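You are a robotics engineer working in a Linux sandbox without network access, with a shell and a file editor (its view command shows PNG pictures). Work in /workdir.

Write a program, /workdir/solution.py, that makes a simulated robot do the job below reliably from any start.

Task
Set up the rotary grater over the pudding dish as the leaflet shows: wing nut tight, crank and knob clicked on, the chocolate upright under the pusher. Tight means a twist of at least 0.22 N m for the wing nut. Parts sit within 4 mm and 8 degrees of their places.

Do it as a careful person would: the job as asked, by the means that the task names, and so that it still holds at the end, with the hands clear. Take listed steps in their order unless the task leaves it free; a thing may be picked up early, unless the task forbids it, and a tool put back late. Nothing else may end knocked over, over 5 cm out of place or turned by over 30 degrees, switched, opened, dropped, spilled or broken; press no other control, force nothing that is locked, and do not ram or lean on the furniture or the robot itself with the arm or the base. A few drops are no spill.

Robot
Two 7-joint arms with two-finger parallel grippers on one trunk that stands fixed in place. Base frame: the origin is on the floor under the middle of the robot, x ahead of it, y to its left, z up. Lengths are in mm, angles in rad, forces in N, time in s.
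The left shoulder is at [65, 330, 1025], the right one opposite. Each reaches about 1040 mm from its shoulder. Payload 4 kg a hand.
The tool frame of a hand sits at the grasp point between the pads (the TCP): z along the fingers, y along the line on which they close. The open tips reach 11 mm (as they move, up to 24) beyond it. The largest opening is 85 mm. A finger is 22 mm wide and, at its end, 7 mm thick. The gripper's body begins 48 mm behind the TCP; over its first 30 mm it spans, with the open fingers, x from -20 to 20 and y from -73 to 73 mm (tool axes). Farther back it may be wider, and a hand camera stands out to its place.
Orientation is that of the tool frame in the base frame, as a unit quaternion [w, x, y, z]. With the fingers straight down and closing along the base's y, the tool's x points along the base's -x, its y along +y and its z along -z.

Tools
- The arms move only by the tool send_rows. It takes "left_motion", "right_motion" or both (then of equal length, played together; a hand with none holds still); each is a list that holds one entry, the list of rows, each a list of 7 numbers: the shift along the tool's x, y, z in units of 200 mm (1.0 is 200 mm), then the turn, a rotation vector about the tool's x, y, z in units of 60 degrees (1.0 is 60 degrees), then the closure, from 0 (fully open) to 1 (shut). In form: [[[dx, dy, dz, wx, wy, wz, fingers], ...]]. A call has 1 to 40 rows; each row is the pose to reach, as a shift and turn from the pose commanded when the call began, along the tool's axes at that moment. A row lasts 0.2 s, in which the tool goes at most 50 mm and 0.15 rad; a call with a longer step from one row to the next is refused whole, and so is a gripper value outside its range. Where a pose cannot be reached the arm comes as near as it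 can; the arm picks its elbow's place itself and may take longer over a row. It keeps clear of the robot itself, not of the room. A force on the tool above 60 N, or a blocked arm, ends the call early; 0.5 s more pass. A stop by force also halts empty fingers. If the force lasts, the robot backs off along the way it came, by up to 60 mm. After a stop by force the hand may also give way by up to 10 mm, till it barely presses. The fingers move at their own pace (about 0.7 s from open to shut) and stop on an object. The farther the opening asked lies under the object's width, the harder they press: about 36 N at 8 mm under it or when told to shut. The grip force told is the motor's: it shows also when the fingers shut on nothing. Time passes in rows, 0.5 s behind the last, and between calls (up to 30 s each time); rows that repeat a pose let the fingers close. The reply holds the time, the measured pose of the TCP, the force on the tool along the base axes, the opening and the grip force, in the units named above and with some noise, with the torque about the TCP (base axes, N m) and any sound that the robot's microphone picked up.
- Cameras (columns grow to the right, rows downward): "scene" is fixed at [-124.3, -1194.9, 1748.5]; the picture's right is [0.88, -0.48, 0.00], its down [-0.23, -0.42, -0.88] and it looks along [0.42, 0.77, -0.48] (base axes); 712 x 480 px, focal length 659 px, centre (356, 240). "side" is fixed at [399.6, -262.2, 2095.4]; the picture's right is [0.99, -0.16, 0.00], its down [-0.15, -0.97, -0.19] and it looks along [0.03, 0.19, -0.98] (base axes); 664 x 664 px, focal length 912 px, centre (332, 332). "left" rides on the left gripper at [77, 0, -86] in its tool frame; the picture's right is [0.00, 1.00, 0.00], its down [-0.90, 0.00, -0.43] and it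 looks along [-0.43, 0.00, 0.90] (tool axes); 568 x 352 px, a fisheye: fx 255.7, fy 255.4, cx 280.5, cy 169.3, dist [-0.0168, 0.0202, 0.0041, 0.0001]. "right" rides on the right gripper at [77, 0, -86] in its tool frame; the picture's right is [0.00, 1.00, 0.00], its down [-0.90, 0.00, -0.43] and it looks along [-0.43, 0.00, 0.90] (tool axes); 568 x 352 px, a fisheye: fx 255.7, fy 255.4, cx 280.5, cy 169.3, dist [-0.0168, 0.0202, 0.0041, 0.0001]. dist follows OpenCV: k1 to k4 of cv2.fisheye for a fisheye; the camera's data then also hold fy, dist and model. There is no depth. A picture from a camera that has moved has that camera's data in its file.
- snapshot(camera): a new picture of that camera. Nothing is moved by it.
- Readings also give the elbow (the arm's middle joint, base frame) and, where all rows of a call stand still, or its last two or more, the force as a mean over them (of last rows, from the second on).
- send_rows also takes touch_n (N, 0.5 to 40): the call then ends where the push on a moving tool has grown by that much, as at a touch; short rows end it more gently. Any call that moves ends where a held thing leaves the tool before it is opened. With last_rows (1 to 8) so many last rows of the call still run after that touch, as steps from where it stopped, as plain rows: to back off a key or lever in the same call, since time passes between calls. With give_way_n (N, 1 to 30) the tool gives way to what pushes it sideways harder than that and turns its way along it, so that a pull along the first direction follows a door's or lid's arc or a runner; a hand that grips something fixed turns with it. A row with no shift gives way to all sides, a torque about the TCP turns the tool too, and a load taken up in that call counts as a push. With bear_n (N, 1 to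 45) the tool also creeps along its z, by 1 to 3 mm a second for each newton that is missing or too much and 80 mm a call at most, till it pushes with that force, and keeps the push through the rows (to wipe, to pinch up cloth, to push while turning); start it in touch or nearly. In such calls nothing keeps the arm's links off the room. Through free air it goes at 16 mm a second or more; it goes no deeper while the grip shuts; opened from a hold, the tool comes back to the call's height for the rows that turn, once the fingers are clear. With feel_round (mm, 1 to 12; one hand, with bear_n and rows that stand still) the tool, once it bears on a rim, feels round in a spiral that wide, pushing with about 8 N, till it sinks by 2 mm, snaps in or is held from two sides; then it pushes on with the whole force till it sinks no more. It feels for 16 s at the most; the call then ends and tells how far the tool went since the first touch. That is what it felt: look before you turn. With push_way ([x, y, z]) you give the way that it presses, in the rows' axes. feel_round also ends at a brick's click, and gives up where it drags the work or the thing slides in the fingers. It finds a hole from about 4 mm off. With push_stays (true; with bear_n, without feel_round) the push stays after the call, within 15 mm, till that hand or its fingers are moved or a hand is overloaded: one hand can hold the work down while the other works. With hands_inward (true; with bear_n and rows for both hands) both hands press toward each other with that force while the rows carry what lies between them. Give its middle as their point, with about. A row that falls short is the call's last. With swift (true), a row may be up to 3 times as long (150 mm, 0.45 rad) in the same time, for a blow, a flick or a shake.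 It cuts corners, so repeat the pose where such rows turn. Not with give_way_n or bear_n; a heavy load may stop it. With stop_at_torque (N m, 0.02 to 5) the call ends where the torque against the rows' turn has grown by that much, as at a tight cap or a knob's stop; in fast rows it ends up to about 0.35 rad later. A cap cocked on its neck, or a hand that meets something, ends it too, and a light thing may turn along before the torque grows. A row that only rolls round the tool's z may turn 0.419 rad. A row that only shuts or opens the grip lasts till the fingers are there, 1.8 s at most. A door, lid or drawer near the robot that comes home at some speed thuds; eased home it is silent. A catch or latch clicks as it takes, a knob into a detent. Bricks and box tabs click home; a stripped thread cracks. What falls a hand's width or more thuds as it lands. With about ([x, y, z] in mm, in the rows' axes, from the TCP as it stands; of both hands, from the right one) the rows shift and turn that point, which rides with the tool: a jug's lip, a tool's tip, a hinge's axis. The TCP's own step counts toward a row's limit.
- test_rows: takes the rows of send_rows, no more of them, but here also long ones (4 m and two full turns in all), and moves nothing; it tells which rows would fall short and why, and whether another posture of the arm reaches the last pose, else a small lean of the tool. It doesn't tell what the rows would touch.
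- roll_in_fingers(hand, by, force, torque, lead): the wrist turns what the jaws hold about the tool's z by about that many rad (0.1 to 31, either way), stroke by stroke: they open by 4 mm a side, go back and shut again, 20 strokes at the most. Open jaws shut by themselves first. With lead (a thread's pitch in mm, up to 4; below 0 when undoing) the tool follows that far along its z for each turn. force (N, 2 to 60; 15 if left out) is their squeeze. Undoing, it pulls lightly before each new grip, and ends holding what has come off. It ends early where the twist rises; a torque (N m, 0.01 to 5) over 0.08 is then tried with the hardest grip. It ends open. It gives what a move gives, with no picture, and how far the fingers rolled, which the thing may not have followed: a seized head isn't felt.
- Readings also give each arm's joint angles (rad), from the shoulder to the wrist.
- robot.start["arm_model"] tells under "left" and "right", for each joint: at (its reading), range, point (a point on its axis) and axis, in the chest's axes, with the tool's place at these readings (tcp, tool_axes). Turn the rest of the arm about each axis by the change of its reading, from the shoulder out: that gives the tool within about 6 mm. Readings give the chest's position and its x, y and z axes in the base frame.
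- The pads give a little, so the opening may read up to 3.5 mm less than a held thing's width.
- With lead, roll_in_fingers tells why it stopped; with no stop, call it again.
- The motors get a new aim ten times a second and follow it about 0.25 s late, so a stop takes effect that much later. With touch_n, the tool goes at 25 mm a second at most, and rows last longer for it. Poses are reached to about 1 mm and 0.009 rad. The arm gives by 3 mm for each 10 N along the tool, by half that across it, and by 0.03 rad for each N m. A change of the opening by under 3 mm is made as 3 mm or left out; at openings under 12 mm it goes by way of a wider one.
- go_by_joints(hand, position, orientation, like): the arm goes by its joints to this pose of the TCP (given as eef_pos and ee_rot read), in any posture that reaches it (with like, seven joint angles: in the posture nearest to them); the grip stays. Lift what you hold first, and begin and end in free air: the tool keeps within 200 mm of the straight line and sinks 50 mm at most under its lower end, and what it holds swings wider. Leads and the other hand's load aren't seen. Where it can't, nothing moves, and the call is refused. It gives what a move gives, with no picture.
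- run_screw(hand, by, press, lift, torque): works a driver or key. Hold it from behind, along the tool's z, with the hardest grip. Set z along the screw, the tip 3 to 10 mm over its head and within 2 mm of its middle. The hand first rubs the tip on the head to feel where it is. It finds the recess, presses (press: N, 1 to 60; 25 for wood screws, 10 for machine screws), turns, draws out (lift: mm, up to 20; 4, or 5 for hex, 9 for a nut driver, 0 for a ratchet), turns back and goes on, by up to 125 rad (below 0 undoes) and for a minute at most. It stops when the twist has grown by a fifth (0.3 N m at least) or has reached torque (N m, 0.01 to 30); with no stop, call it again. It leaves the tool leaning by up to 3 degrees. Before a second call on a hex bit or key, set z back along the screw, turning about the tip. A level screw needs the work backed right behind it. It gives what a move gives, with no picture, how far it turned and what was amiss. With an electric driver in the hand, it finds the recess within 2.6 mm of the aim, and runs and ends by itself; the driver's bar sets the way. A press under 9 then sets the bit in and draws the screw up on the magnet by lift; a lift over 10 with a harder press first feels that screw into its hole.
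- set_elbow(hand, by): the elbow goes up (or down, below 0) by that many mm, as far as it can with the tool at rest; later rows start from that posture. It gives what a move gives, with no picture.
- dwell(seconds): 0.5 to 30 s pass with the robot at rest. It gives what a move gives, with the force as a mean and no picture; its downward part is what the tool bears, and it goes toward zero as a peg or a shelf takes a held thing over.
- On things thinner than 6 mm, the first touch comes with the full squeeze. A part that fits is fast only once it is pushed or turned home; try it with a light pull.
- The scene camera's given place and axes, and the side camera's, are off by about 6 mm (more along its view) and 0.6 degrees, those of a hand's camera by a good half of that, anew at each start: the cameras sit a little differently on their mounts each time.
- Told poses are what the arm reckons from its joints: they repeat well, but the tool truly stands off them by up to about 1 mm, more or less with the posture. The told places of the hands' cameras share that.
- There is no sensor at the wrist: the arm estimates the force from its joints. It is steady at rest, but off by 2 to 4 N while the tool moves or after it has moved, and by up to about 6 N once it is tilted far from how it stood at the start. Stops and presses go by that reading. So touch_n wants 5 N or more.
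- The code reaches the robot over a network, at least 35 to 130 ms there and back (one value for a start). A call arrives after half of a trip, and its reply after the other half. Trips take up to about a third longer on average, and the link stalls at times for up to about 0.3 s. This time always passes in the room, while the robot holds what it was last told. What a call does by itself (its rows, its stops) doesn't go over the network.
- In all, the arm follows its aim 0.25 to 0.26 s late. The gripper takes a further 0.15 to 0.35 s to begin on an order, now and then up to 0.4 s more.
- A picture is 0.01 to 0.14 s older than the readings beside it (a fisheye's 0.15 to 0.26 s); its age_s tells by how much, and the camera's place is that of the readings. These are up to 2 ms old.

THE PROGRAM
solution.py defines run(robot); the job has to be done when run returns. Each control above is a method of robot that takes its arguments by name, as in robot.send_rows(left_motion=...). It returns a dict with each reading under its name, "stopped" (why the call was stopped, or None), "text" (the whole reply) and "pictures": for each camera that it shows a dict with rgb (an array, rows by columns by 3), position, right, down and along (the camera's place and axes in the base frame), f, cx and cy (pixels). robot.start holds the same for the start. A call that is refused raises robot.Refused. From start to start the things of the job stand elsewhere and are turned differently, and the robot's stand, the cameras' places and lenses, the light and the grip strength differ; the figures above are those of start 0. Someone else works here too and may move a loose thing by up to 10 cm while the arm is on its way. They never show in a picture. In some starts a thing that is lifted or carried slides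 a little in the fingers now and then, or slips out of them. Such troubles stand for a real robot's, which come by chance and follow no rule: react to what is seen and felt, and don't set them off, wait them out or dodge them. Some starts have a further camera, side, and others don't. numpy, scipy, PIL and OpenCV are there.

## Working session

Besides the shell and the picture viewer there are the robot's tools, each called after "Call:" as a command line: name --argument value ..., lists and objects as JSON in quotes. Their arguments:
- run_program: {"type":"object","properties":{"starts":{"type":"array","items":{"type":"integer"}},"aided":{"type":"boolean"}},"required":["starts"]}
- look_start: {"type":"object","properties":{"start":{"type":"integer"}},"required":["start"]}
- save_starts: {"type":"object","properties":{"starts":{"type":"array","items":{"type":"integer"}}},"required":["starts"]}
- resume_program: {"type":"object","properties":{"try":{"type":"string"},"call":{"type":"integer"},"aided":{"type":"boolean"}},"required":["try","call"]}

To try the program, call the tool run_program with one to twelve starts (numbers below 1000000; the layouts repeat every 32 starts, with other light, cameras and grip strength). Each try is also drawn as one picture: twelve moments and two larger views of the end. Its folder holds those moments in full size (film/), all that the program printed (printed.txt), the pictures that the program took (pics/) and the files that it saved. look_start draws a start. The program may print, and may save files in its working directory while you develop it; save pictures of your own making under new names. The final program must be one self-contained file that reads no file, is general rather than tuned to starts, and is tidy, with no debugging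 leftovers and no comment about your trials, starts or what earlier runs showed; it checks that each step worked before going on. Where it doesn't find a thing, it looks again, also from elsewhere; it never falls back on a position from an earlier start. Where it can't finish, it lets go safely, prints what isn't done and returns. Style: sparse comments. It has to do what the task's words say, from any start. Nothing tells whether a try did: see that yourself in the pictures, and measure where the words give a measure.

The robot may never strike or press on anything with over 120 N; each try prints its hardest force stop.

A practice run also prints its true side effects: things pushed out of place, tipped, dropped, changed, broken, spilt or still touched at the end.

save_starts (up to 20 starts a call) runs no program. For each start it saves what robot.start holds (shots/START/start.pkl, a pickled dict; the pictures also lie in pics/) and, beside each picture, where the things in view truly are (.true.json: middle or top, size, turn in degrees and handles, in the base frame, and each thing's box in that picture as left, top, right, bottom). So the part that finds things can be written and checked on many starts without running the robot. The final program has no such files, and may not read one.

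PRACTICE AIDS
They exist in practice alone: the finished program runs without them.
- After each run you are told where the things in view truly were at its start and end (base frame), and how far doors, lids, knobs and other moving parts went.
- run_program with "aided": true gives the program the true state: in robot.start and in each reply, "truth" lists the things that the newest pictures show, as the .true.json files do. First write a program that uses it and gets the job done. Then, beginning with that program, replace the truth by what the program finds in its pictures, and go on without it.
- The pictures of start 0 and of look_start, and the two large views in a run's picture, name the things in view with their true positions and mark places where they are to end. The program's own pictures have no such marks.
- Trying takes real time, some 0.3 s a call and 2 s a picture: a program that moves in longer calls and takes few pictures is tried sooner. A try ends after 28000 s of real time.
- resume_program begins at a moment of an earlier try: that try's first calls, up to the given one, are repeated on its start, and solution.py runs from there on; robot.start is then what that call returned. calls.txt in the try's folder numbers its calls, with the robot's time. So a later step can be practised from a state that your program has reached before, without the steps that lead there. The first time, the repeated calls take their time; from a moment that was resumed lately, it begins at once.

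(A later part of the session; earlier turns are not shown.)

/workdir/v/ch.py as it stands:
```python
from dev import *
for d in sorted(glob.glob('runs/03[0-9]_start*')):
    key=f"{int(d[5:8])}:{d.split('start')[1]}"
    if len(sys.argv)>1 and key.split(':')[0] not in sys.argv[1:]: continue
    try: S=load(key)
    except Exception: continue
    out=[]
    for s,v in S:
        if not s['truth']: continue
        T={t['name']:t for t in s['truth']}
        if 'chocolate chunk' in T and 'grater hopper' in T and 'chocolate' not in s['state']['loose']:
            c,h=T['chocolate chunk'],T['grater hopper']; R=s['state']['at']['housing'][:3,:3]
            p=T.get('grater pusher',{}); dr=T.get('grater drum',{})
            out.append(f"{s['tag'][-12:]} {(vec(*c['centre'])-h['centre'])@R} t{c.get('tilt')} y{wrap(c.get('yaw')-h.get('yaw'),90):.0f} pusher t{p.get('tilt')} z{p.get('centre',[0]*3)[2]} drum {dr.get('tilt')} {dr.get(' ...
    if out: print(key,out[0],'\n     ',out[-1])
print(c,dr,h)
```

Call:
run_program --starts '[1,4,7,8,10,14,15,16,17,18,21,22]' --aided true

```text
start 1: the program ran to its end; ended at 1069 s after 601 calls; force stops 0; side effects: none; picture: runs/035_start1/film.png
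truly, at the start (base frame, mm): grater base middle [531.0, -82.0, 927.0], turned -91.0 degrees; grater housing middle [563.0, 81.0, 965.0], turned 48.0 degrees; thick washer middle [477.0, -281.0, 904.0], turned -147.0 degrees; pudding dish middle [702.0, 102.0, 918.0], turned -101.0 degrees; grater drum middle [664.0, -49.0, 929.0], turned -90.0 degrees; grater hopper middle [645.0, -147.0, 920.0], turned 70.0 degrees; chocolate chunk middle [674.0, -219.0, 915.0], turned -178.0 degrees; grater pusher middle [728.0, -201.0, 928.0], turned 89.0 degrees; wing nut middle [471.0, 58.0, 909.0], turned 73.0 degrees; grater crank middle [584.0, -249.0, 915.0], turned 64.0 degrees; crank knob middle [422.0, -60.0, 912.0], turned 93.0 degrees; drum rest middle [663.0, -46.0, 906.0], turned -81.0 degrees; small burner cap middle [619.0, -502.0, 931.0], turned -90.0 degrees; oven mode dial middle [385.0, -479.0, 808.0], turned to 0.0 degrees (shut 0.0, open 270.0); small burner crown middle [619.0, -502.0, 923.0], turned -90.0 degrees; pan support middle [619.0, -502.0, 931.0], turned -90.0 degrees
truly, at the end (base frame, mm): grater base middle [530.0, -82.0, 927.0], turned -91.0 degrees; grater housing middle [523.0, -115.0, 983.0], turned -92.0 degrees; thick washer middle [487.0, -111.0, 929.0], turned -161.0 degrees; pudding dish middle [546.0, -46.0, 927.0], turned 166.0 degrees; grater drum middle [545.0, -114.0, 1007.0], turned -93.0 degrees; grater hopper middle [546.0, -112.0, 1057.0], turned 88.0 degrees; chocolate chunk middle [547.0, -111.0, 1045.0], turned -180.0 degrees; grater pusher middle [547.0, -112.0, 1088.0], turned 89.0 degrees; wing nut middle [487.0, -111.0, 944.0], turned 140.0 degrees; grater crank middle [544.0, -162.0, 984.0], turned -23.0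 degrees; crank knob middle [544.0, -174.0, 956.0], turned 178.0 degrees; fridge door middle [361.0, 481.0, 1262.0], turned to 0.0 degrees (shut 0.0, open 112.0)
truly, parts that move: oven mode dial turns from 0 (shut) to 270 (open) degrees: 0 at the start, 0 to 0 on the way, 0 at the end; front left knob turns from 0 (shut) to 160 (open) degrees: 0 at the start, 0 to 0 on the way, 0 at the end; fridge door turns from 0 (shut) to 112 (open) degrees: 0 at the start, 0 to 0 on the way, 0 at the end; top left drawer unit drawer slides from 0 (shut) to 470 (open) mm: 0 at the start, 0 to 0 on the way, 0 at the end; second left drawer unit drawer slides from 0 (shut) to 470 (open) mm: 0 at the start, 0 to 0 on the way, 0 at the end; back left knob turns from 0 (shut) to 160 (open) degrees: 0 at the start, 0 to 0 on the way, 0 at the end
the grater is set up
summary set_down:hopper choc-3.5 set_down:hopper set_down:chocolate choc-2.2
calls 601 real 1186 loose set()

start 4: the program ran to its end; ended at 889 s after 479 calls; force stops 0; side effects: none; picture: runs/035_start4/film.png
truly, at the start (base frame, mm): grater base middle [586.0, 7.0, 927.0], turned -98.0 degrees; grater housing middle [604.0, 189.0, 965.0], turned -2.0 degrees; thick washer middle [478.0, -79.0, 904.0], turned 97.0 degrees; pudding dish middle [714.0, 199.0, 918.0], turned -100.0 degrees; grater drum middle [727.0, 54.0, 929.0], turned -104.0 degrees; grater hopper middle [761.0, -135.0, 920.0], turned -9.0 degrees; chocolate chunk middle [513.0, 144.0, 915.0], turned -143.0 degrees; grater pusher middle [607.0, -208.0, 928.0], turned 109.0 degrees; wing nut middle [534.0, -147.0, 909.0], turned -62.0 degrees; grater crank middle [702.0, -216.0, 915.0], turned -42.0 degrees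; crank knob middle [653.0, -144.0, 912.0], turned -75.0 degrees; front left knob middle [543.0, -474.0, 921.0], turned to 0.0 degrees (shut 0.0, open 160.0); oven mode dial middle [435.0, -379.0, 808.0], turned to 0.0 degrees (shut 0.0, open 270.0); small burner cap middle [669.0, -402.0, 931.0], turned -90.0 degrees; small burner crown middle [669.0, -402.0, 923.0], turned -90.0 degrees; pan support middle [669.0, -402.0, 931.0], turned -90.0 degrees
truly, at the end (base frame, mm): grater base middle [585.0, 7.0, 927.0], turned -98.0 degrees; grater housing middle [574.0, -24.0, 983.0], turned -98.0 degrees; thick washer middle [539.0, -16.0, 929.0], turned 10.0 degrees; pudding dish middle [606.0, 41.0, 927.0], turned 123.0 degrees; grater drum middle [596.0, -26.0, 1007.0], turned 173.0 degrees; grater hopper middle [596.0, -24.0, 1057.0], turned 82.0 degrees; chocolate chunk middle [597.0, -25.0, 1044.0], turned 169.0 degrees; grater pusher middle [598.0, -24.0, 1087.0], turned 82.0 degrees; wing nut middle [539.0, -17.0, 944.0], turned 133.0 degrees; grater crank middle [590.0, -72.0, 984.0], turned -20.0 degrees; crank knob middle [588.0, -85.0, 956.0], turned 172.0 degrees; fridge door middle [411.0, 581.0, 1262.0], turned to 0.0 degrees (shut 0.0, open 112.0)
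truly, parts that move: front left knob turns from 0 (shut) to 160 (open) degrees: 0 at the start, 0 to 0 on the way, 0 at the end; oven mode dial turns from 0 (shut) to 270 (open) degrees: 0 at the start, 0 to 0 on the way, 0 at the end; back left knob turns from 0 (shut) to 160 (open) degrees: 0 at the start, 0 to 0 on the way, 0 at the end; top left drawer unit drawer slides from 0 (shut) to 470 (open) mm: 0 at the start, 0 to 0 on the way, 0 at the end; fridge door turns from 0 (shut) to 112 (open) degrees: 0 at the start, 0 to 0 on the way, 0 at the end; second left drawer unit drawer slides from 0 (shut) to 470 (open) mm: 0 at the start, 0 to 0 on the way, 0 at the end
the grater is set up
summary set_down:knob choc0.0
calls 479 real 1064 loose set()

start 7: the program ran to its end; ended at 1300 s after 693 calls; force stops 0; side effects: none; picture: runs/035_start7/film.png
truly, at the start (base frame, mm): grater base middle [536.0, 57.0, 927.0], turned -84.0 degrees; grater housing middle [561.0, 246.0, 965.0], turned 72.0 degrees; thick washer middle [418.0, 14.0, 904.0], turned -152.0 degrees; pudding dish middle [678.0, 249.0, 918.0], turned -95.0 degrees; grater drum middle [687.0, 137.0, 929.0], turned -87.0 degrees; grater hopper middle [663.0, -107.0, 920.0], turned -106.0 degrees; chocolate chunk middle [649.0, -28.0, 915.0], turned 9.0 degrees; grater pusher middle [701.0, -40.0, 928.0], turned 138.0 degrees; wing nut middle [658.0, 25.0, 909.0], turned -156.0 degrees; grater crank middle [541.0, -107.0, 915.0], turned -142.0 degrees; crank knob middle [552.0, -173.0, 912.0], turned 86.0 degrees; small burner cap middle [619.0, -352.0, 931.0], turned -90.0 degrees; small burner crown middle [619.0, -352.0, 923.0], turned -90.0 degrees;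 front left knob middle [493.0, -424.0, 921.0], turned to 0.0 degrees (shut 0.0, open 160.0); pan support middle [619.0, -352.0, 931.0], turned -90.0 degrees; drum rest middle [686.0, 140.0, 906.0], turned -79.0 degrees
truly, at the end (base frame, mm): grater base middle [535.0, 56.0, 927.0], turned -84.0 degrees; grater housing middle [532.0, 24.0, 983.0], turned -84.0 degrees; thick washer middle [496.0, 22.0, 929.0], turned -3.0 degrees; pudding dish middle [546.0, 95.0, 927.0], turned 114.0 degrees; grater drum middle [554.0, 28.0, 1007.0], turned -94.0 degrees; grater hopper middle [553.0, 29.0, 1057.0], turned -84.0 degrees; chocolate chunk middle [552.0, 26.0, 1045.0], turned 1.0 degrees; grater pusher middle [551.0, 29.0, 1088.0], turned 96.0 degrees; wing nut middle [496.0, 22.0, 943.0], turned 148.0 degrees; grater crank middle [560.0, -19.0, 984.0], turned -2.0 degrees; crank knob middle [562.0, -31.0, 956.0], turned 7.0 degrees; fridge door middle [361.0, 631.0, 1262.0], turned to 0.0 degrees (shut 0.0, open 112.0); oven mode dial middle [385.0, -329.0, 808.0], turned to 0.0 degrees (shut 0.0, open 270.0); front left knob middle [493.0, -424.0, 921.0], turned to 0.0 degrees (shut 0.0, open 160.0); back left knob middle [493.0, -477.0, 921.0], turned to 0.0 degrees (shut 0.0, open 160.0)
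truly, parts that move: front left knob turns from 0 (shut) to 160 (open) degrees: 0 at the start, 0 to 0 on the way, 0 at the end; oven mode dial turns from 0 (shut) to 270 (open) degrees: 0 at the start, 0 to 0 on the way, 0 at the end; top left drawer unit drawer slides from 0 (shut) to 470 (open) mm: 0 at the start, 0 to 0 on the way, 0 at the end; back left knob turns from 0 (shut) to 160 (open) degrees: 0 at the start, 0 to 0 on the way, 0 at the end; fridge door turns from 0 (shut) to 112 (open) degrees: 0 at the start, 0 to 0 on the way, 0 at the end; second left drawer unit drawer slides from 0 (shut) to 470 (open) mm: 0 at the start, 0 to 0 on the way, 0 at the end
trying again: the crank has slipped out of the fingers
the grater is set up
summary set_down:chocolate find_missing set_down:crank set_down:knob choc3.2 set_down:hopper set_down:chocolate choc2.8
calls 693 real 1467 loose set()

start 8: the program ran to its end; ended at 923 s after 487 calls; force stops 0; side effects: none; picture: runs/035_start8/film.png
truly, at the start (base frame, mm): grater base middle [554.0, -70.0, 927.0], turned -89.0 degrees; grater housing middle [494.0, 109.0, 965.0], turned 46.0 degrees; thick washer middle [438.0, -141.0, 904.0], turned -169.0 degrees; pudding dish middle [615.0, 146.0, 918.0], turned -146.0 degrees; grater drum middle [695.0, 4.0, 929.0], turned -99.0 degrees; grater hopper middle [693.0, -99.0, 920.0], turned -100.0 degrees; chocolate chunk middle [700.0, -237.0, 915.0], turned -153.0 degrees; grater pusher middle [639.0, -265.0, 928.0], turned 107.0 degrees; wing nut middle [480.0, -197.0, 909.0], turned -76.0 degrees; grater crank middle [564.0, -234.0, 915.0], turned -13.0 degrees; crank knob middle [440.0, -70.0, 912.0], turned 110.0 degrees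; drum rest middle [695.0, 7.0, 906.0], turned -90.0 degrees; small burner cap middle [619.0, -452.0, 931.0], turned -90.0 degrees; front left knob middle [493.0, -524.0, 921.0], turned to 0.0 degrees (shut 0.0, open 160.0); small burner crown middle [619.0, -452.0, 923.0], turned -90.0 degrees; pan support middle [619.0, -452.0, 931.0], turned -90.0 degrees
truly, at the end (base frame, mm): grater base middle [553.0, -71.0, 927.0], turned -89.0 degrees; grater housing middle [548.0, -102.0, 983.0], turned -89.0 degrees; thick washer middle [512.0, -101.0, 929.0], turned -168.0 degrees; pudding dish middle [568.0, -33.0, 927.0], turned 116.0 degrees; grater drum middle [570.0, -101.0, 1007.0], turned -179.0 degrees; grater hopper middle [570.0, -99.0, 1057.0], turned -89.0 degrees; chocolate chunk middle [570.0, -98.0, 1044.0], turned 178.0 degrees; grater pusher middle [571.0, -99.0, 1087.0], turned 91.0 degrees; wing nut middle [512.0, -102.0, 944.0], turned 144.0 degrees; grater crank middle [570.0, -148.0, 984.0], turned -173.0 degrees; crank knob middle [570.0, -160.0, 956.0], turned -179.0 degrees; fridge door middle [361.0, 531.0, 1262.0], turned to 0.0 degrees (shut 0.0, open 112.0); oven mode dial middle [385.0, -429.0, 808.0], turned to 0.0 degrees (shut 0.0, open 270.0)
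truly, parts that move: front left knob turns from 0 (shut) to 160 (open) degrees: 0 at the start, 0 to 0 on the way, 0 at the end; oven mode dial turns from 0 (shut) to 270 (open) degrees: 0 at the start, 0 to 0 on the way, 0 at the end; top left drawer unit drawer slides from 0 (shut) to 470 (open) mm: 0 at the start, 0 to 0 on the way, 0 at the end; back left knob turns from 0 (shut) to 160 (open) degrees: 0 at the start, 0 to 0 on the way, 0 at the end; fridge door turns from 0 (shut) to 112 (open) degrees: 0 at the start, 0 to 0 on the way, 0 at the end; second left drawer unit drawer slides from 0 (shut) to 470 (open) mm: 0 at the start, 0 to 0 on the way, 0 at the end
trying again: the dish has slipped out of the fingers
the grater is set up
summary find_missing choc-1.8
calls 487 real 1056 loose set()

start 10: the program ran to its end; ended at 903 s after 477 calls; force stops 0; side effects: none; picture: runs/035_start10/film.png
truly, at the start (base frame, mm): grater base middle [518.0, 18.0, 927.0], turned -90.0 degrees; grater housing middle [478.0, 184.0, 965.0], turned -90.0 degrees; thick washer middle [571.0, 157.0, 904.0], turned -26.0 degrees; pudding dish middle [633.0, 209.0, 918.0], turned -82.0 degrees; grater drum middle [649.0, 61.0, 929.0], turned -112.0 degrees; grater hopper middle [644.0, -69.0, 920.0], turned 88.0 degrees; chocolate chunk middle [395.0, 71.0, 915.0], turned 10.0 degrees; grater pusher middle [556.0, -114.0, 928.0], turned -18.0 degrees; wing nut middle [442.0, -180.0, 909.0], turned 3.0 degrees; grater crank middle [646.0, -187.0, 915.0], turned 116.0 degrees; crank knob middle [381.0, -20.0, 912.0], turned 106.0 degrees; small burner cap middle [569.0, -402.0, 931.0], turned -90.0 degrees; small burner crown middle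 [569.0, -402.0, 923.0], turned -90.0 degrees; pan support middle [569.0, -402.0, 931.0], turned -90.0 degrees; front left knob middle [443.0, -474.0, 921.0], turned to 0.0 degrees (shut 0.0, open 160.0); drum rest middle [649.0, 64.0, 906.0], turned -103.0 degrees
truly, at the end (base frame, mm): grater base middle [517.0, 18.0, 927.0], turned -90.0 degrees; grater housing middle [511.0, -14.0, 983.0], turned -90.0 degrees; thick washer middle [475.0, -11.0, 929.0], turned -49.0 degrees; pudding dish middle [533.0, 55.0, 927.0], turned 145.0 degrees; grater drum middle [533.0, -12.0, 1007.0], turned -179.0 degrees; grater hopper middle [533.0, -12.0, 1057.0], turned 90.0 degrees; chocolate chunk middle [535.0, -9.0, 1045.0], turned -2.0 degrees; grater pusher middle [534.0, -11.0, 1088.0], turned -90.0 degrees; wing nut middle [475.0, -12.0, 944.0], turned -156.0 degrees; grater crank middle [533.0, -60.0, 984.0], turned -168.0 degrees; crank knob middle [532.0, -72.0, 956.0], turned 1.0 degrees; fridge door middle [311.0, 581.0, 1262.0], turned to 0.0 degrees (shut 0.0, open 112.0); oven mode dial middle [335.0, -379.0, 808.0], turned to 0.0 degrees (shut 0.0, open 270.0); front left knob middle [443.0, -474.0, 921.0], turned to 0.0 degrees (shut 0.0, open 160.0); back left knob middle [443.0, -527.0, 921.0], turned to 0.0 degrees (shut 0.0, open 160.0)
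truly, parts that move: front left knob turns from 0 (shut) to 160 (open) degrees: 0 at the start, 0 to 0 on the way, 0 at the end; oven mode dial turns from 0 (shut) to 270 (open) degrees: 0 at the start, 0 to 0 on the way, 0 at the end; fridge door turns from 0 (shut) to 112 (open) degrees: 0 at the start, 0 to 0 on the way, 0 at the end; back left knob turns from 0 (shut) to 160 (open) degrees: 0 at the start, 0 to 0 on the way, 0 at the end; top left drawer unit drawer slides from 0 (shut) to 470 (open) mm: 0 at the start, 0 to 0 on the way, 0 at the end; second left drawer unit drawer slides from 0 (shut) to 470 (open) mm: 0 at the start, 0 to 0 on the way, 0 at the end
the grater is set up
summary set_down:pusher choc-1.5
calls 477 real 1056 loose set()

start 14: the program ran to its end; ended at 940 s after 490 calls; force stops 0; side effects: none; picture: runs/035_start14/film.png
truly, at the start (base frame, mm): grater base middle [528.0, 22.0, 927.0], turned -90.0 degrees; grater housing middle [518.0, 180.0, 965.0], turned 114.0 degrees; thick washer middle [629.0, -105.0, 904.0], turned 132.0 degrees; pudding dish middle [635.0, 204.0, 918.0], turned -85.0 degrees; grater drum middle [676.0, 92.0, 929.0], turned -107.0 degrees; grater hopper middle [467.0, -145.0, 920.0], turned 152.0 degrees; chocolate chunk middle [692.0, 8.0, 915.0], turned -20.0 degrees; grater pusher middle [693.0, -196.0, 928.0], turned 49.0 degrees; wing nut middle [431.0, -32.0, 909.0], turned -163.0 degrees; grater crank middle [553.0, -144.0, 915.0], turned 52.0 degrees; crank knob middle [627.0, -28.0, 912.0], turned -75.0 degrees; front left knob middle [493.0, -474.0, 921.0], turned to 0.0 degrees (shut 0.0, open 160.0); small burner cap middle [619.0, -402.0, 931.0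], turned -90.0 degrees; drum rest middle [676.0, 95.0, 906.0], turned -99.0 degrees; small burner crown middle [619.0, -402.0, 923.0], turned -90.0 degrees; pan support middle [619.0, -402.0, 931.0], turned -90.0 degrees
truly, at the end (base frame, mm): grater base middle [527.0, 22.0, 927.0], turned -91.0 degrees; grater housing middle [521.0, -10.0, 983.0], turned -91.0 degrees; thick washer middle [485.0, -7.0, 929.0], turned 33.0 degrees; pudding dish middle [543.0, 59.0, 927.0], turned 129.0 degrees; grater drum middle [543.0, -9.0, 1007.0], turned -2.0 degrees; grater hopper middle [542.0, -7.0, 1057.0], turned 89.0 degrees; chocolate chunk middle [542.0, -6.0, 1045.0], turned 7.0 degrees; grater pusher middle [541.0, -6.0, 1088.0], turned 89.0 degrees; wing nut middle [484.0, -8.0, 943.0], turned -157.0 degrees; grater crank middle [542.0, -56.0, 984.0], turned -166.0 degrees; crank knob middle [541.0, -68.0, 956.0], turned 178.0 degrees; fridge door middle [361.0, 581.0, 1262.0], turned to 0.0 degrees (shut 0.0, open 112.0); oven mode dial middle [385.0, -379.0, 808.0], turned to 0.0 degrees (shut 0.0, open 270.0); front left knob middle [493.0, -474.0, 921.0], turned to 0.0 degrees (shut 0.0, open 160.0)
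truly, parts that move: front left knob turns from 0 (shut) to 160 (open) degrees: 0 at the start, 0 to 0 on the way, 0 at the end; oven mode dial turns from 0 (shut) to 270 (open) degrees: 0 at the start, 0 to 0 on the way, 0 at the end; back left knob turns from 0 (shut) to 160 (open) degrees: 0 at the start, 0 to 0 on the way, 0 at the end; fridge door turns from 0 (shut) to 112 (open) degrees: 0 at the start, 0 to 0 on the way, 0 at the end; top left drawer unit drawer slides from 0 (shut) to 470 (open) mm: 0 at the start, 0 to 0 on the way, 0 at the end; second left drawer unit drawer slides from 0 (shut) to 470 (open) mm: 0 at the start, 0 to 0 on the way, 0 at the end
the grater is set up
summary set_down:knob choc-1.2
calls 490 real 1117 loose set()

start 15: the program ran to its end; ended at 989 s after 527 calls; force stops 0; side effects: none; picture: runs/035_start15/film.png
truly, at the start (base frame, mm): grater base middle [496.0, 2.0, 927.0], turned -89.0 degrees; grater housing middle [467.0, 194.0, 965.0], turned -25.0 degrees; thick washer middle [370.0, 110.0, 904.0], turned 80.0 degrees; pudding dish middle [667.0, 214.0, 918.0], turned 80.0 degrees; grater drum middle [644.0, 63.0, 929.0], turned -94.0 degrees; grater hopper middle [619.0, -43.0, 920.0], turned -175.0 degrees; chocolate chunk middle [586.0, 123.0, 915.0], turned 94.0 degrees; grater pusher middle [489.0, -189.0, 928.0], turned 168.0 degrees; wing nut middle [634.0, -101.0, 909.0], turned -94.0 degrees; grater crank middle [405.0, -130.0, 915.0], turned -175.0 degrees; crank knob middle [678.0, -168.0, 912.0], turned -19.0 degrees; drum rest middle [643.0, 66.0, 906.0], turned -85.0 degrees; small burner cap middle [569.0, -402.0, 931.0], turned -90.0 degrees; small burner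 crown middle [569.0, -402.0, 923.0], turned -90.0 degrees; pan support middle [569.0, -402.0, 931.0], turned -90.0 degrees
truly, at the end (base frame, mm): grater base middle [495.0, 2.0, 927.0], turned -89.0 degrees; grater housing middle [490.0, -30.0, 983.0], turned -89.0 degrees; thick washer middle [454.0, -28.0, 929.0], turned 46.0 degrees; pudding dish middle [510.0, 40.0, 927.0], turned -53.0 degrees; grater drum middle [512.0, -28.0, 1007.0], turned -129.0 degrees; grater hopper middle [512.0, -27.0, 1057.0], turned -89.0 degrees; chocolate chunk middle [509.0, -26.0, 1045.0], turned 91.0 degrees; grater pusher middle [510.0, -26.0, 1088.0], turned -89.0 degrees; wing nut middle [454.0, -29.0, 944.0], turned 27.0 degrees; grater crank middle [513.0, -75.0, 983.0], turned -14.0 degrees; crank knob middle [514.0, -88.0, 956.0], turned 177.0 degrees; fridge door middle [311.0, 581.0, 1262.0], turned to 0.0 degrees (shut 0.0, open 112.0); oven mode dial middle [335.0, -379.0, 808.0], turned to 0.0 degrees (shut 0.0, open 270.0); front left knob middle [443.0, -474.0, 921.0], turned to 0.0 degrees (shut 0.0, open 160.0); back left knob middle [443.0, -527.0, 921.0], turned to 0.0 degrees (shut 0.0, open 160.0)
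truly, parts that move: oven mode dial turns from 0 (shut) to 270 (open) degrees: 0 at the start, 0 to 0 on the way, 0 at the end; front left knob turns from 0 (shut) to 160 (open) degrees: 0 at the start, 0 to 0 on the way, 0 at the end; back left knob turns from 0 (shut) to 160 (open) degrees: 0 at the start, 0 to 0 on the way, 0 at the end; top left drawer unit drawer slides from 0 (shut) to 470 (open) mm: 0 at the start, 0 to 0 on the way, 0 at the end; fridge door turns from 0 (shut) to 112 (open) degrees: 0 at the start, 0 to 0 on the way, 0 at the end; second left drawer unit drawer slides from 0 (shut) to 470 (open) mm: 0 at the start, 0 to 0 on the way, 0 at the end
trying again: the hopper has slipped out of the fingers
the grater is set up
summary set_down:chocolate find_missing choc-1.5
calls 527 real 1154 loose set()

start 16: the program ran to its end; ended at 1094 s after 580 calls; force stops 0; side effects: none; picture: runs/035_start16/film.png
truly, at the start (base frame, mm): grater base middle [475.0, 16.0, 927.0], turned -94.0 degrees; grater housing middle [518.0, 191.0, 965.0], turned 33.0 degrees; thick washer middle [436.0, 212.0, 904.0], turned 157.0 degrees; pudding dish middle [650.0, 212.0, 918.0], turned -81.0 degrees; grater drum middle [635.0, 96.0, 929.0], turned -85.0 degrees; grater hopper middle [391.0, -147.0, 920.0], turned -94.0 degrees; chocolate chunk middle [620.0, -7.0, 915.0], turned -128.0 degrees; grater pusher middle [585.0, -185.0, 928.0], turned -116.0 degrees; wing nut middle [451.0, -223.0, 909.0], turned -171.0 degrees; grater crank middle [649.0, -72.0, 915.0], turned 158.0 degrees; crank knob middle [526.0, -123.0, 912.0], turned 153.0 degrees; small burner cap middle [569.0, -402.0, 931.0], turned -90.0 degrees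; small burner crown middle [569.0, -402.0, 923.0], turned -90.0 degrees; pan support middle [569.0, -402.0, 931.0], turned -90.0 degrees; front left knob middle [443.0, -474.0, 921.0], turned to 0.0 degrees (shut 0.0, open 160.0); oven mode dial middle [335.0, -379.0, 808.0], turned to 0.0 degrees (shut 0.0, open 270.0)
truly, at the end (base frame, mm): grater base middle [472.0, 15.0, 927.0], turned -95.0 degrees; grater housing middle [463.0, -16.0, 983.0], turned -96.0 degrees; thick washer middle [428.0, -11.0, 929.0], turned 18.0 degrees; pudding dish middle [491.0, 51.0, 927.0], turned 146.0 degrees; grater drum middle [485.0, -17.0, 1007.0], turned -6.0 degrees; grater hopper middle [485.0, -16.0, 1057.0], turned -95.0 degrees; chocolate chunk middle [484.0, -16.0, 1045.0], turned -105.0 degrees; grater pusher middle [484.0, -15.0, 1088.0], turned -95.0 degrees; wing nut middle [428.0, -11.0, 944.0], turned 128.0 degrees; grater crank middle [480.0, -64.0, 984.0], turned -168.0 degrees; crank knob middle [479.0, -76.0, 956.0], turned 167.0 degrees; fridge door middle [311.0, 581.0, 1262.0], turned to 0.0 degrees (shut 0.0, open 112.0); oven mode dial middle [335.0, -379.0, 808.0], turned to 0.0 degrees (shut 0.0, open 270.0); front left knob middle [443.0, -474.0, 921.0], turned to 0.0 degrees (shut 0.0, open 160.0); back left knob middle [443.0, -527.0, 921.0], turned to 0.0 degrees (shut 0.0, open 160.0)
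truly, parts that move: front left knob turns from 0 (shut) to 160 (open) degrees: 0 at the start, 0 to 0 on the way, 0 at the end; oven mode dial turns from 0 (shut) to 270 (open) degrees: 0 at the start, 0 to 0 on the way, 0 at the end; fridge door turns from 0 (shut) to 112 (open) degrees: 0 at the start, 0 to 0 on the way, 0 at the end; back left knob turns from 0 (shut) to 160 (open) degrees: 0 at the start, 0 to 0 on the way, 0 at the end; top left drawer unit drawer slides from 0 (shut) to 470 (open) mm: 0 at the start, 0 to 0 on the way, 0 at the end; second left drawer unit drawer slides from 0 (shut) to 470 (open) mm: 0 at the start, 0 to 0 on the way, 0 at the end
trying again: the washer has slipped out of the fingers
trying again: the washer has slipped out of the fingers
trying again: the crank has slipped out of the fingers
the grater is set up
summary find_missing find_missing set_down:crank find_missing set_down:crank choc-0.8
calls 580 real 1216 loose set()

start 17: the program ran to its end; ended at 917 s after 491 calls; force stops 0; side effects: none; picture: runs/035_start17/film.png
truly, at the start (base frame, mm): grater base middle [504.0, 15.0, 927.0], turned -88.0 degrees; grater housing middle [420.0, 185.0, 965.0], turned -18.0 degrees; thick washer middle [402.0, 20.0, 904.0], turned -25.0 degrees; pudding dish middle [570.0, 192.0, 918.0], turned 66.0 degrees; grater drum middle [660.0, 52.0, 929.0], turned -102.0 degrees; grater hopper middle [391.0, -155.0, 920.0], turned -101.0 degrees; chocolate chunk middle [376.0, -69.0, 915.0], turned 14.0 degrees; grater pusher middle [527.0, -155.0, 928.0], turned -29.0 degrees; wing nut middle [614.0, -199.0, 909.0], turned -1.0 degrees; grater crank middle [628.0, -110.0, 915.0], turned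 23.0 degrees; crank knob middle [469.0, -169.0, 912.0], turned 160.0 degrees; drum rest middle [661.0, 55.0, 906.0], turned -93.0 degrees; small burner cap middle [569.0, -402.0, 931.0], turned -90.0 degrees; front left knob middle [443.0, -474.0, 921.0], turned to 0.0 degrees (shut 0.0, open 160.0); small burner crown middle [569.0, -402.0, 923.0], turned -90.0 degrees; pan support middle [569.0, -402.0, 931.0], turned -90.0 degrees
truly, at the end (base frame, mm): grater base middle [502.0, 14.0, 927.0], turned -88.0 degrees; grater housing middle [496.0, -18.0, 983.0], turned -89.0 degrees; thick washer middle [461.0, -17.0, 929.0], turned -120.0 degrees; pudding dish middle [516.0, 52.0, 927.0], turned -33.0 degrees; grater drum middle [518.0, -16.0, 1007.0], turned -178.0 degrees; grater hopper middle [518.0, -15.0, 1057.0], turned -89.0 degrees; chocolate chunk middle [520.0, -14.0, 1045.0], turned 1.0 degrees; grater pusher middle [520.0, -15.0, 1088.0], turned -89.0 degrees; wing nut middle [461.0, -18.0, 944.0], turned 143.0 degrees; grater crank middle [518.0, -64.0, 984.0], turned -173.0 degrees; crank knob middle [518.0, -76.0, 956.0], turned 174.0 degrees; fridge door middle [311.0, 581.0, 1262.0], turned to 0.0 degrees (shut 0.0, open 112.0); oven mode dial middle [335.0, -379.0, 808.0], turned to 0.0 degrees (shut 0.0, open 270.0); front left knob middle [443.0, -474.0, 921.0], turned to 0.0 degrees (shut 0.0, open 160.0); back left knob middle [443.0, -527.0, 921.0], turned to 0.0 degrees (shut 0.0, open 160.0)
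truly, parts that move: front left knob turns from 0 (shut) to 160 (open) degrees: 0 at the start, 0 to 0 on the way, 0 at the end; back left knob turns from 0 (shut) to 160 (open) degrees: 0 at the start, 0 to 0 on the way, 0 at the end; oven mode dial turns from 0 (shut) to 270 (open) degrees: 0 at the start, 0 to 0 on the way, 0 at the end; top left drawer unit drawer slides from 0 (shut) to 470 (open) mm: 0 at the start, 0 to 0 on the way, 0 at the end; fridge door turns from 0 (shut) to 112 (open) degrees: 0 at the start, 0 to 0 on the way, 0 at the end; second left drawer unit drawer slides from 0 (shut) to 470 (open) mm: 0 at the start, 0 to 0 on the way, 0 at the end
the grater is set up
summary set_down:pusher choc-1.8
calls 491 real 1075 loose set()

start 18: the program ran to its end; ended at 947 s after 492 calls; force stops 0; side effects: none; picture: runs/035_start18/film.png
truly, at the start (base frame, mm): grater base middle [599.0, -82.0, 927.0], turned -90.0 degrees; grater housing middle [548.0, 92.0, 965.0], turned -133.0 degrees; thick washer middle [723.0, -146.0, 904.0], turned -3.0 degrees; pudding dish middle [768.0, 111.0, 918.0], turned 82.0 degrees; grater drum middle [670.0, 77.0, 929.0], turned -96.0 degrees; grater hopper middle [732.0, -301.0, 920.0], turned 74.0 degrees; chocolate chunk middle [784.0, -232.0, 915.0], turned 59.0 degrees; grater pusher middle [488.0, -278.0, 928.0], turned -106.0 degrees; wing nut middle [585.0, -218.0, 909.0], turned 154.0 degrees; grater crank middle [658.0, -290.0, 915.0], turned 64.0 degrees; crank knob middle [637.0, -225.0, 912.0], turned 176.0 degrees; fridge door middle [411.0, 481.0, 1262.0], turned to 0.0 degrees (shut 0.0, open 112.0); oven mode dial middle [435.0, -479.0, 808.0], turned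 to 0.0 degrees (shut 0.0, open 270.0)
truly, at the end (base frame, mm): grater base middle [596.0, -82.0, 927.0], turned -91.0 degrees; grater housing middle [590.0, -114.0, 983.0], turned -91.0 degrees; thick washer middle [554.0, -112.0, 929.0], turned -141.0 degrees; pudding dish middle [613.0, -44.0, 927.0], turned -26.0 degrees; grater drum middle [612.0, -113.0, 1007.0], turned -1.0 degrees; grater hopper middle [612.0, -112.0, 1057.0], turned 89.0 degrees; chocolate chunk middle [613.0, -114.0, 1045.0], turned 98.0 degrees; grater pusher middle [614.0, -112.0, 1088.0], turned -91.0 degrees; wing nut middle [554.0, -112.0, 944.0], turned -38.0 degrees; grater crank middle [611.0, -160.0, 984.0], turned -153.0 degrees; crank knob middle [610.0, -173.0, 956.0], turned 0.0 degrees; fridge door middle [411.0, 481.0, 1262.0], turned to 0.0 degrees (shut 0.0, open 112.0)
truly, parts that move: fridge door turns from 0 (shut) to 112 (open) degrees: 0 at the start, 0 to 0 on the way, 0 at the end; oven mode dial turns from 0 (shut) to 270 (open) degrees: 0 at the start, 0 to 0 on the way, 0 at the end; front left knob turns from 0 (shut) to 160 (open) degrees: 0 at the start, 0 to 0 on the way, 0 at the end; top left drawer unit drawer slides from 0 (shut) to 470 (open) mm: 0 at the start, 0 to 0 on the way, 0 at the end; second left drawer unit drawer slides from 0 (shut) to 470 (open) mm: 0 at the start, 0 to 0 on the way, 0 at the end; back left knob turns from 0 (shut) to 160 (open) degrees: 0 at the start, 0 to 0 on the way, 0 at the end
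the grater is set up
summary set_down:drum choc1.8
calls 492 real 1116 loose set()

start 21: the program ran to its end; ended at 1187 s after 604 calls; force stops 0; side effects: none; picture: runs/035_start21/film.png
truly, at the start (base frame, mm): grater base middle [475.0, 1.0, 927.0], turned -100.0 degrees; grater housing middle [506.0, 171.0, 965.0], turned -111.0 degrees; thick washer middle [570.0, -137.0, 904.0], turned -120.0 degrees; pudding dish middle [657.0, 196.0, 918.0], turned -7.0 degrees; grater drum middle [654.0, 90.0, 929.0], turned -104.0 degrees; grater hopper middle [623.0, -203.0, 920.0], turned -41.0 degrees; chocolate chunk middle [484.0, -152.0, 915.0], turned -36.0 degrees; grater pusher middle [424.0, -153.0, 928.0], turned 160.0 degrees; wing nut middle [413.0, 209.0, 909.0], turned -174.0 degrees; grater crank middle [663.0, -92.0, 915.0], turned 94.0 degrees; crank knob middle [589.0, -67.0, 912.0], turned -137.0 degrees; small burner cap middle [569.0, -402.0, 931.0], turned -90.0 degrees; small burner crown middle [569.0, -402.0, 923.0], turned -90.0 degrees; pan support middle [569.0, -402.0, 931.0], turned -90.0 degrees; front left knob middle [443.0, -474.0, 921.0], turned to 0.0 degrees (shut 0.0, open 160.0); oven mode dial middle [335.0, -379.0, 808.0], turned to 0.0 degrees (shut 0.0, open 270.0)
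truly, at the end (base frame, mm): grater base middle [474.0, 0.0, 927.0], turned -101.0 degrees; grater housing middle [463.0, -31.0, 983.0], turned -101.0 degrees; thick washer middle [428.0, -21.0, 929.0], turned -160.0 degrees; pudding dish middle [497.0, 33.0, 927.0], turned -148.0 degrees; grater drum middle [485.0, -33.0, 1007.0], turned -11.0 degrees; grater hopper middle [484.0, -33.0, 1057.0], turned -101.0 degrees; chocolate chunk middle [482.0, -32.0, 1044.0], turned -101.0 degrees; grater pusher middle [484.0, -33.0, 1087.0], turned 79.0 degrees; wing nut middle [427.0, -22.0, 944.0], turned 15.0 degrees; grater crank middle [476.0, -80.0, 984.0], turned -21.0 degrees; crank knob middle [474.0, -92.0, 956.0], turned 169.0 degrees; fridge door middle [311.0, 581.0, 1262.0], turned to 0.0 degrees (shut 0.0, open 112.0); oven mode dial middle [335.0, -379.0, 808.0], turned to 0.0 degrees (shut 0.0, open 270.0); front left knob middle [443.0, -474.0, 921.0], turned to 0.0 degrees (shut 0.0, open 160.0); back left knob middle [443.0, -527.0, 921.0], turned to 0.0 degrees (shut 0.0, open 160.0)
truly, parts that move: front left knob turns from 0 (shut) to 160 (open) degrees: 0 at the start, 0 to 0 on the way, 0 at the end; oven mode dial turns from 0 (shut) to 270 (open) degrees: 0 at the start, 0 to 0 on the way, 0 at the end; back left knob turns from 0 (shut) to 160 (open) degrees: 0 at the start, 0 to 0 on the way, 0 at the end; fridge door turns from 0 (shut) to 112 (open) degrees: 0 at the start, 0 to 0 on the way, 0 at the end; top left drawer unit drawer slides from 0 (shut) to 470 (open) mm: 0 at the start, 0 to 0 on the way, 0 at the end; second left drawer unit drawer slides from 0 (shut) to 470 (open) mm: 0 at the start, 0 to 0 on the way, 0 at the end
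trying again: the crank can't be seen where expected
the grater is set up
summary find_missing choc-3.8 set_down:hopper set_down:chocolate choc0.5
calls 603 real 1298 loose set()

start 22: the program ran to its end; ended at 870 s after 455 calls; force stops 0; side effects: none; picture: runs/035_start22/film.png
truly, at the start (base frame, mm): grater base middle [488.0, 19.0, 927.0], turned -89.0 degrees; grater housing middle [463.0, 200.0, 965.0], turned -90.0 degrees; thick washer middle [389.0, -94.0, 904.0], turned -84.0 degrees; pudding dish middle [569.0, 195.0, 918.0], turned 27.0 degrees; grater drum middle [625.0, 72.0, 929.0], turned -83.0 degrees; grater hopper middle [556.0, -154.0, 920.0], turned 92.0 degrees; chocolate chunk middle [630.0, -87.0, 915.0], turned -61.0 degrees; grater pusher middle [630.0, -206.0, 928.0], turned -102.0 degrees; wing nut middle [369.0, 180.0, 909.0], turned 80.0 degrees; grater crank middle [425.0, -160.0, 915.0], turned -140.0 degrees; crank knob middle [503.0, -214.0, 912.0], turned 104.0 degrees; drum rest middle [624.0, 75.0, 906.0], turned -75.0 degrees; top left drawer unit drawer middle [578.0, 8.0, 780.0], slid to 0.0 (shut 0.0, open 470.0); small burner cap middle [569.0, -402.0, 931.0], turned -90.0 degrees; small burner crown middle [569.0, -402.0, 923.0], turned -90.0 degrees; pan support middle [569.0, -402.0, 931.0], turned -90.0 degrees
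truly, at the end (base frame, mm): grater base middle [488.0, 18.0, 927.0], turned -89.0 degrees; grater housing middle [482.0, -14.0, 983.0], turned -89.0 degrees; thick washer middle [446.0, -11.0, 929.0], turned -173.0 degrees; pudding dish middle [503.0, 56.0, 927.0], turned -79.0 degrees; grater drum middle [504.0, -12.0, 1007.0], turned -174.0 degrees; grater hopper middle [503.0, -11.0, 1057.0], turned 91.0 degrees; chocolate chunk middle [504.0, -11.0, 1045.0], turned -90.0 degrees; grater pusher middle [502.0, -10.0, 1088.0], turned -89.0 degrees; wing nut middle [446.0, -12.0, 944.0], turned -155.0 degrees; grater crank middle [504.0, -59.0, 983.0], turned -163.0 degrees; crank knob middle [503.0, -71.0, 956.0], turned 180.0 degrees; fridge door middle [311.0, 581.0, 1262.0], turned to 0.0 degrees (shut 0.0, open 112.0); oven mode dial middle [335.0, -379.0, 808.0], turned to 0.0 degrees (shut 0.0, open 270.0); front left knob middle [443.0, -474.0, 921.0], turned to 0.0 degrees (shut 0.0, open 160.0); back left knob middle [443.0, -527.0, 921.0], turned to 0.0 degrees (shut 0.0, open 160.0)
truly, parts that move: top left drawer unit drawer slides from 0 (shut) to 470 (open) mm: 0 at the start, 0 to 0 on the way, 0 at the end; oven mode dial turns from 0 (shut) to 270 (open) degrees: 0 at the start, 0 to 0 on the way, 0 at the end; front left knob turns from 0 (shut) to 160 (open) degrees: 0 at the start, 0 to 0 on the way, 0 at the end; back left knob turns from 0 (shut) to 160 (open) degrees: 0 at the start, 0 to 0 on the way, 0 at the end; fridge door turns from 0 (shut) to 112 (open) degrees: 0 at the start, 0 to 0 on the way, 0 at the end; second left drawer unit drawer slides from 0 (shut) to 470 (open) mm: 0 at the start, 0 to 0 on the way, 0 at the end
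the grater is set up
summary choc-1.8
calls 455 real 1033 loose set()
```

```bash
cd /workdir && grep leant runs/035_*/trace.txt | head -20; ls runs | tail -14; wc -l src/*.py solution.py; cat mk.sh
```

```text
033_start2
034_start26
035_start1
035_start10
035_start14
035_start15
035_start16
035_start17
035_start18
035_start21
035_start22
035_start4
035_start7
035_start8
   150 src/a_geom.py
   111 src/b_view.py
   162 src/c_parts.py
   262 src/d_see.py
    92 src/e_kin.py
   196 src/f_room.py
    92 src/g_arm.py
   255 src/h_plan.py
   135 src/i_cell.py
   215 src/j_watch.py
   104 src/k_handle.py
   101 src/l_next.py
   360 src/m_job.py
  2361 solution.py
  4596 total
#!/bin/sh
# mk.sh [final | RUNDIR CALL]
cd /workdir
if [ "$1" = final ]; then cat src/[a-z]_*.py > solution.py; exit; fi
cat src/[a-z]_*.py dev_tail.py > solution.py
if [ -n "$1" ]; then echo "RESUME = ('$1', $2)" >> solution.py; fi
```

```bash
cd /workdir && ./py v/ch.py 35 2>&1 | tail -40; grep -h locate_chocolate runs/035_*/trace.txt | cut -c1-200 | head -40
```

```text
35:1 hocolate@441 [ -2.95  -2.08 -13.  ] t3 y0 pusher t0 z928.0 drum 90 -102.0 [53.0, 53.0, 96.0] 
      inspect_@598 [ -1.02   0.97 -12.  ] t1 y2 pusher t1 z1088.0 drum 90 -93.0 [53.0, 53.0, 96.0]
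35:10 hocolate@433 [ -3.   2. -12.] t4 y-2 pusher t0 z928.0 drum 90 -179.0 [53.0, 53.0, 96.0] 
      inspect_@475 [ -3.   2. -12.] t2 y-2 pusher t2 z1088.0 drum 90 -179.0 [53.0, 53.0, 96.0]
35:14 hocolate@446 [ -1.    -0.01 -12.  ] t4 y7 pusher t0 z928.0 drum 90 -2.0 [53.0, 53.0, 96.0] 
      inspect_@488 [ -1.    -0.01 -12.  ] t2 y8 pusher t2 z1088.0 drum 90 -2.0 [53.0, 53.0, 96.0]
35:15 hocolate@474 [ -1.06  -2.98 -12.  ] t3 y0 pusher t0 z928.0 drum 90 -157.0 [53.0, 53.0, 96.0] 
      inspect_@522 [ -1.06  -2.98 -12.  ] t2 y0 pusher t2 z1088.0 drum 90 -129.0 [53.0, 53.0, 96.0]
35:16 hocolate@534 [  0.09  -1.   -12.  ] t1 y-9 pusher t0 z928.0 drum 90 -6.0 [53.0, 53.0, 96.0] 
      inspect_@576 [  0.09  -1.   -12.  ] t1 y-10 pusher t1 z1088.0 drum 90 -6.0 [53.0, 53.0, 96.0]
35:17 hocolate@440 [  0.02   1.   -13.  ] t5 y0 pusher t0 z928.0 drum 90 -178.0 [53.0, 53.0, 96.0] 
      inspect_@486 [ -0.95   2.02 -12.  ] t4 y0 pusher t4 z1088.0 drum 90 -178.0 [53.0, 53.0, 96.0]
35:18 hocolate@445 [  0.99   1.01 -12.  ] t3 y9 pusher t0 z928.0 drum 90 -1.0 [53.0, 53.0, 96.0] 
      inspect_@489 [  1.99   1.03 -12.  ] t2 y9 pusher t2 z1088.0 drum 90 -1.0 [53.0, 53.0, 96.0]
35:21 hocolate@444 [ -3.93  -0.74 -13.  ] t2 y4 pusher t0 z928.0 drum 90 -11.0 [53.0, 53.0, 96.0] 
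      inspect_@599 [ -0.61  -2.15 -13.  ] t1 y0 pusher t1 z1087.0 drum 90 -11.0 [53.0, 53.0, 96.0]
35:22 hocolate@408 [  0.04   3.   -12.  ] t3 y0 pusher t0 z928.0 drum 90 -174.0 [53.0, 53.0, 96.0] 
      inspect_@452 [  0.01   1.   -12.  ] t2 y-1 pusher t2 z1088.0 drum 90 -174.0 [53.0, 53.0, 96.0]
35:4 hocolate@433 [  0.85   1.13 -13.  ] t4 y-3 pusher t0 z928.0 drum 90 173.0 [53.0, 53.0, 96.0] 
      inspect_@476 [  0.84   1.14 -13.  ] t3 y-3 pusher t3 z1087.0 drum 90 173.0 [53.0, 53.0, 96.0]
35:7 hocolate@536 [  2.88  -1.31 -12.  ] t2 y-8 pusher t0 z928.0 drum 90 -123.0 [53.0, 53.0, 96.0] 
      inspect_@689 [  2.88  -1.32 -12.  ] t3 y-5 pusher t3 z1088.0 drum 90 -94.0 [53.0, 53.0, 96.0]
35:8 hocolate@440 [ -1.     0.02 -13.  ] t3 y-4 pusher t0 z928.0 drum 90 -179.0 [53.0, 53.0, 96.0] 
      inspect_@484 [ -1.     0.02 -13.  ] t3 y-3 pusher t3 z1087.0 drum 90 -179.0 [53.0, 53.0, 96.0]
{'name': 'chocolate chunk', 'centre': [570.0, -98.0, 1044.0], 'size': [23.0, 23.0, 30.0], 'yaw': 178.0, 'tilt': 3, 'foot_top_z': [1029.0, 1060.0]} {'name': 'grater drum', 'centre': [570.0, -101.0, 1007.0], 'size': [53.0, 53.0, 96.0], 'yaw': -179.0, 'tilt': 90, 'foot_top_z': [975.0, 1039.0]} {'name': 'grater hopper', 'centre': [570.0, -99.0, 1057.0], 'size': [47.0, 42.0, 40.0], 'yaw': -89.0, 'tilt': 0, 'foot_top_z': [1037.0, 1077.0]}
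[449 1010s]    locate_chocolate -3.50 true [ -2.9  -2.1 -13. ]
[562 1146s]    locate_chocolate -2.25 true [ -1.   2. -12.]
[441 957s]    locate_chocolate -1.50 true [ -3.   2. -12.]
[454 1061s]    locate_chocolate -1.25 true [ -1.  -0. -12.]
[482 1070s]    locate_chocolate -1.50 true [ -1.1  -3.  -12. ]
[542 1171s]    locate_chocolate -0.75 true [  0.1  -1.  -12. ]
[448 976s]    locate_chocolate -1.75 true [  0.   1. -13.]
[453 1052s]    locate_chocolate 1.75 true [  1.   1. -12.]
[452 1117s]    locate_chocolate -3.75 true [ -3.9  -0.7 -13. ]
[562 1245s]    locate_chocolate 0.50 true [ -0.6  -2.2 -13. ]
[416 928s]    locate_chocolate -1.75 true [  0.   3. -12.]
[441 975s]    locate_chocolate 0.00 true [  0.9   1.1 -13. ]
[544 1209s]    locate_chocolate 3.25 true [  2.9  -1.3 -12. ]
[653 1358s]    locate_chocolate 2.75 true [  2.9  -1.3 -12. ]
[448 953s]    locate_chocolate -1.75 true [ -1.   0. -13.]
```

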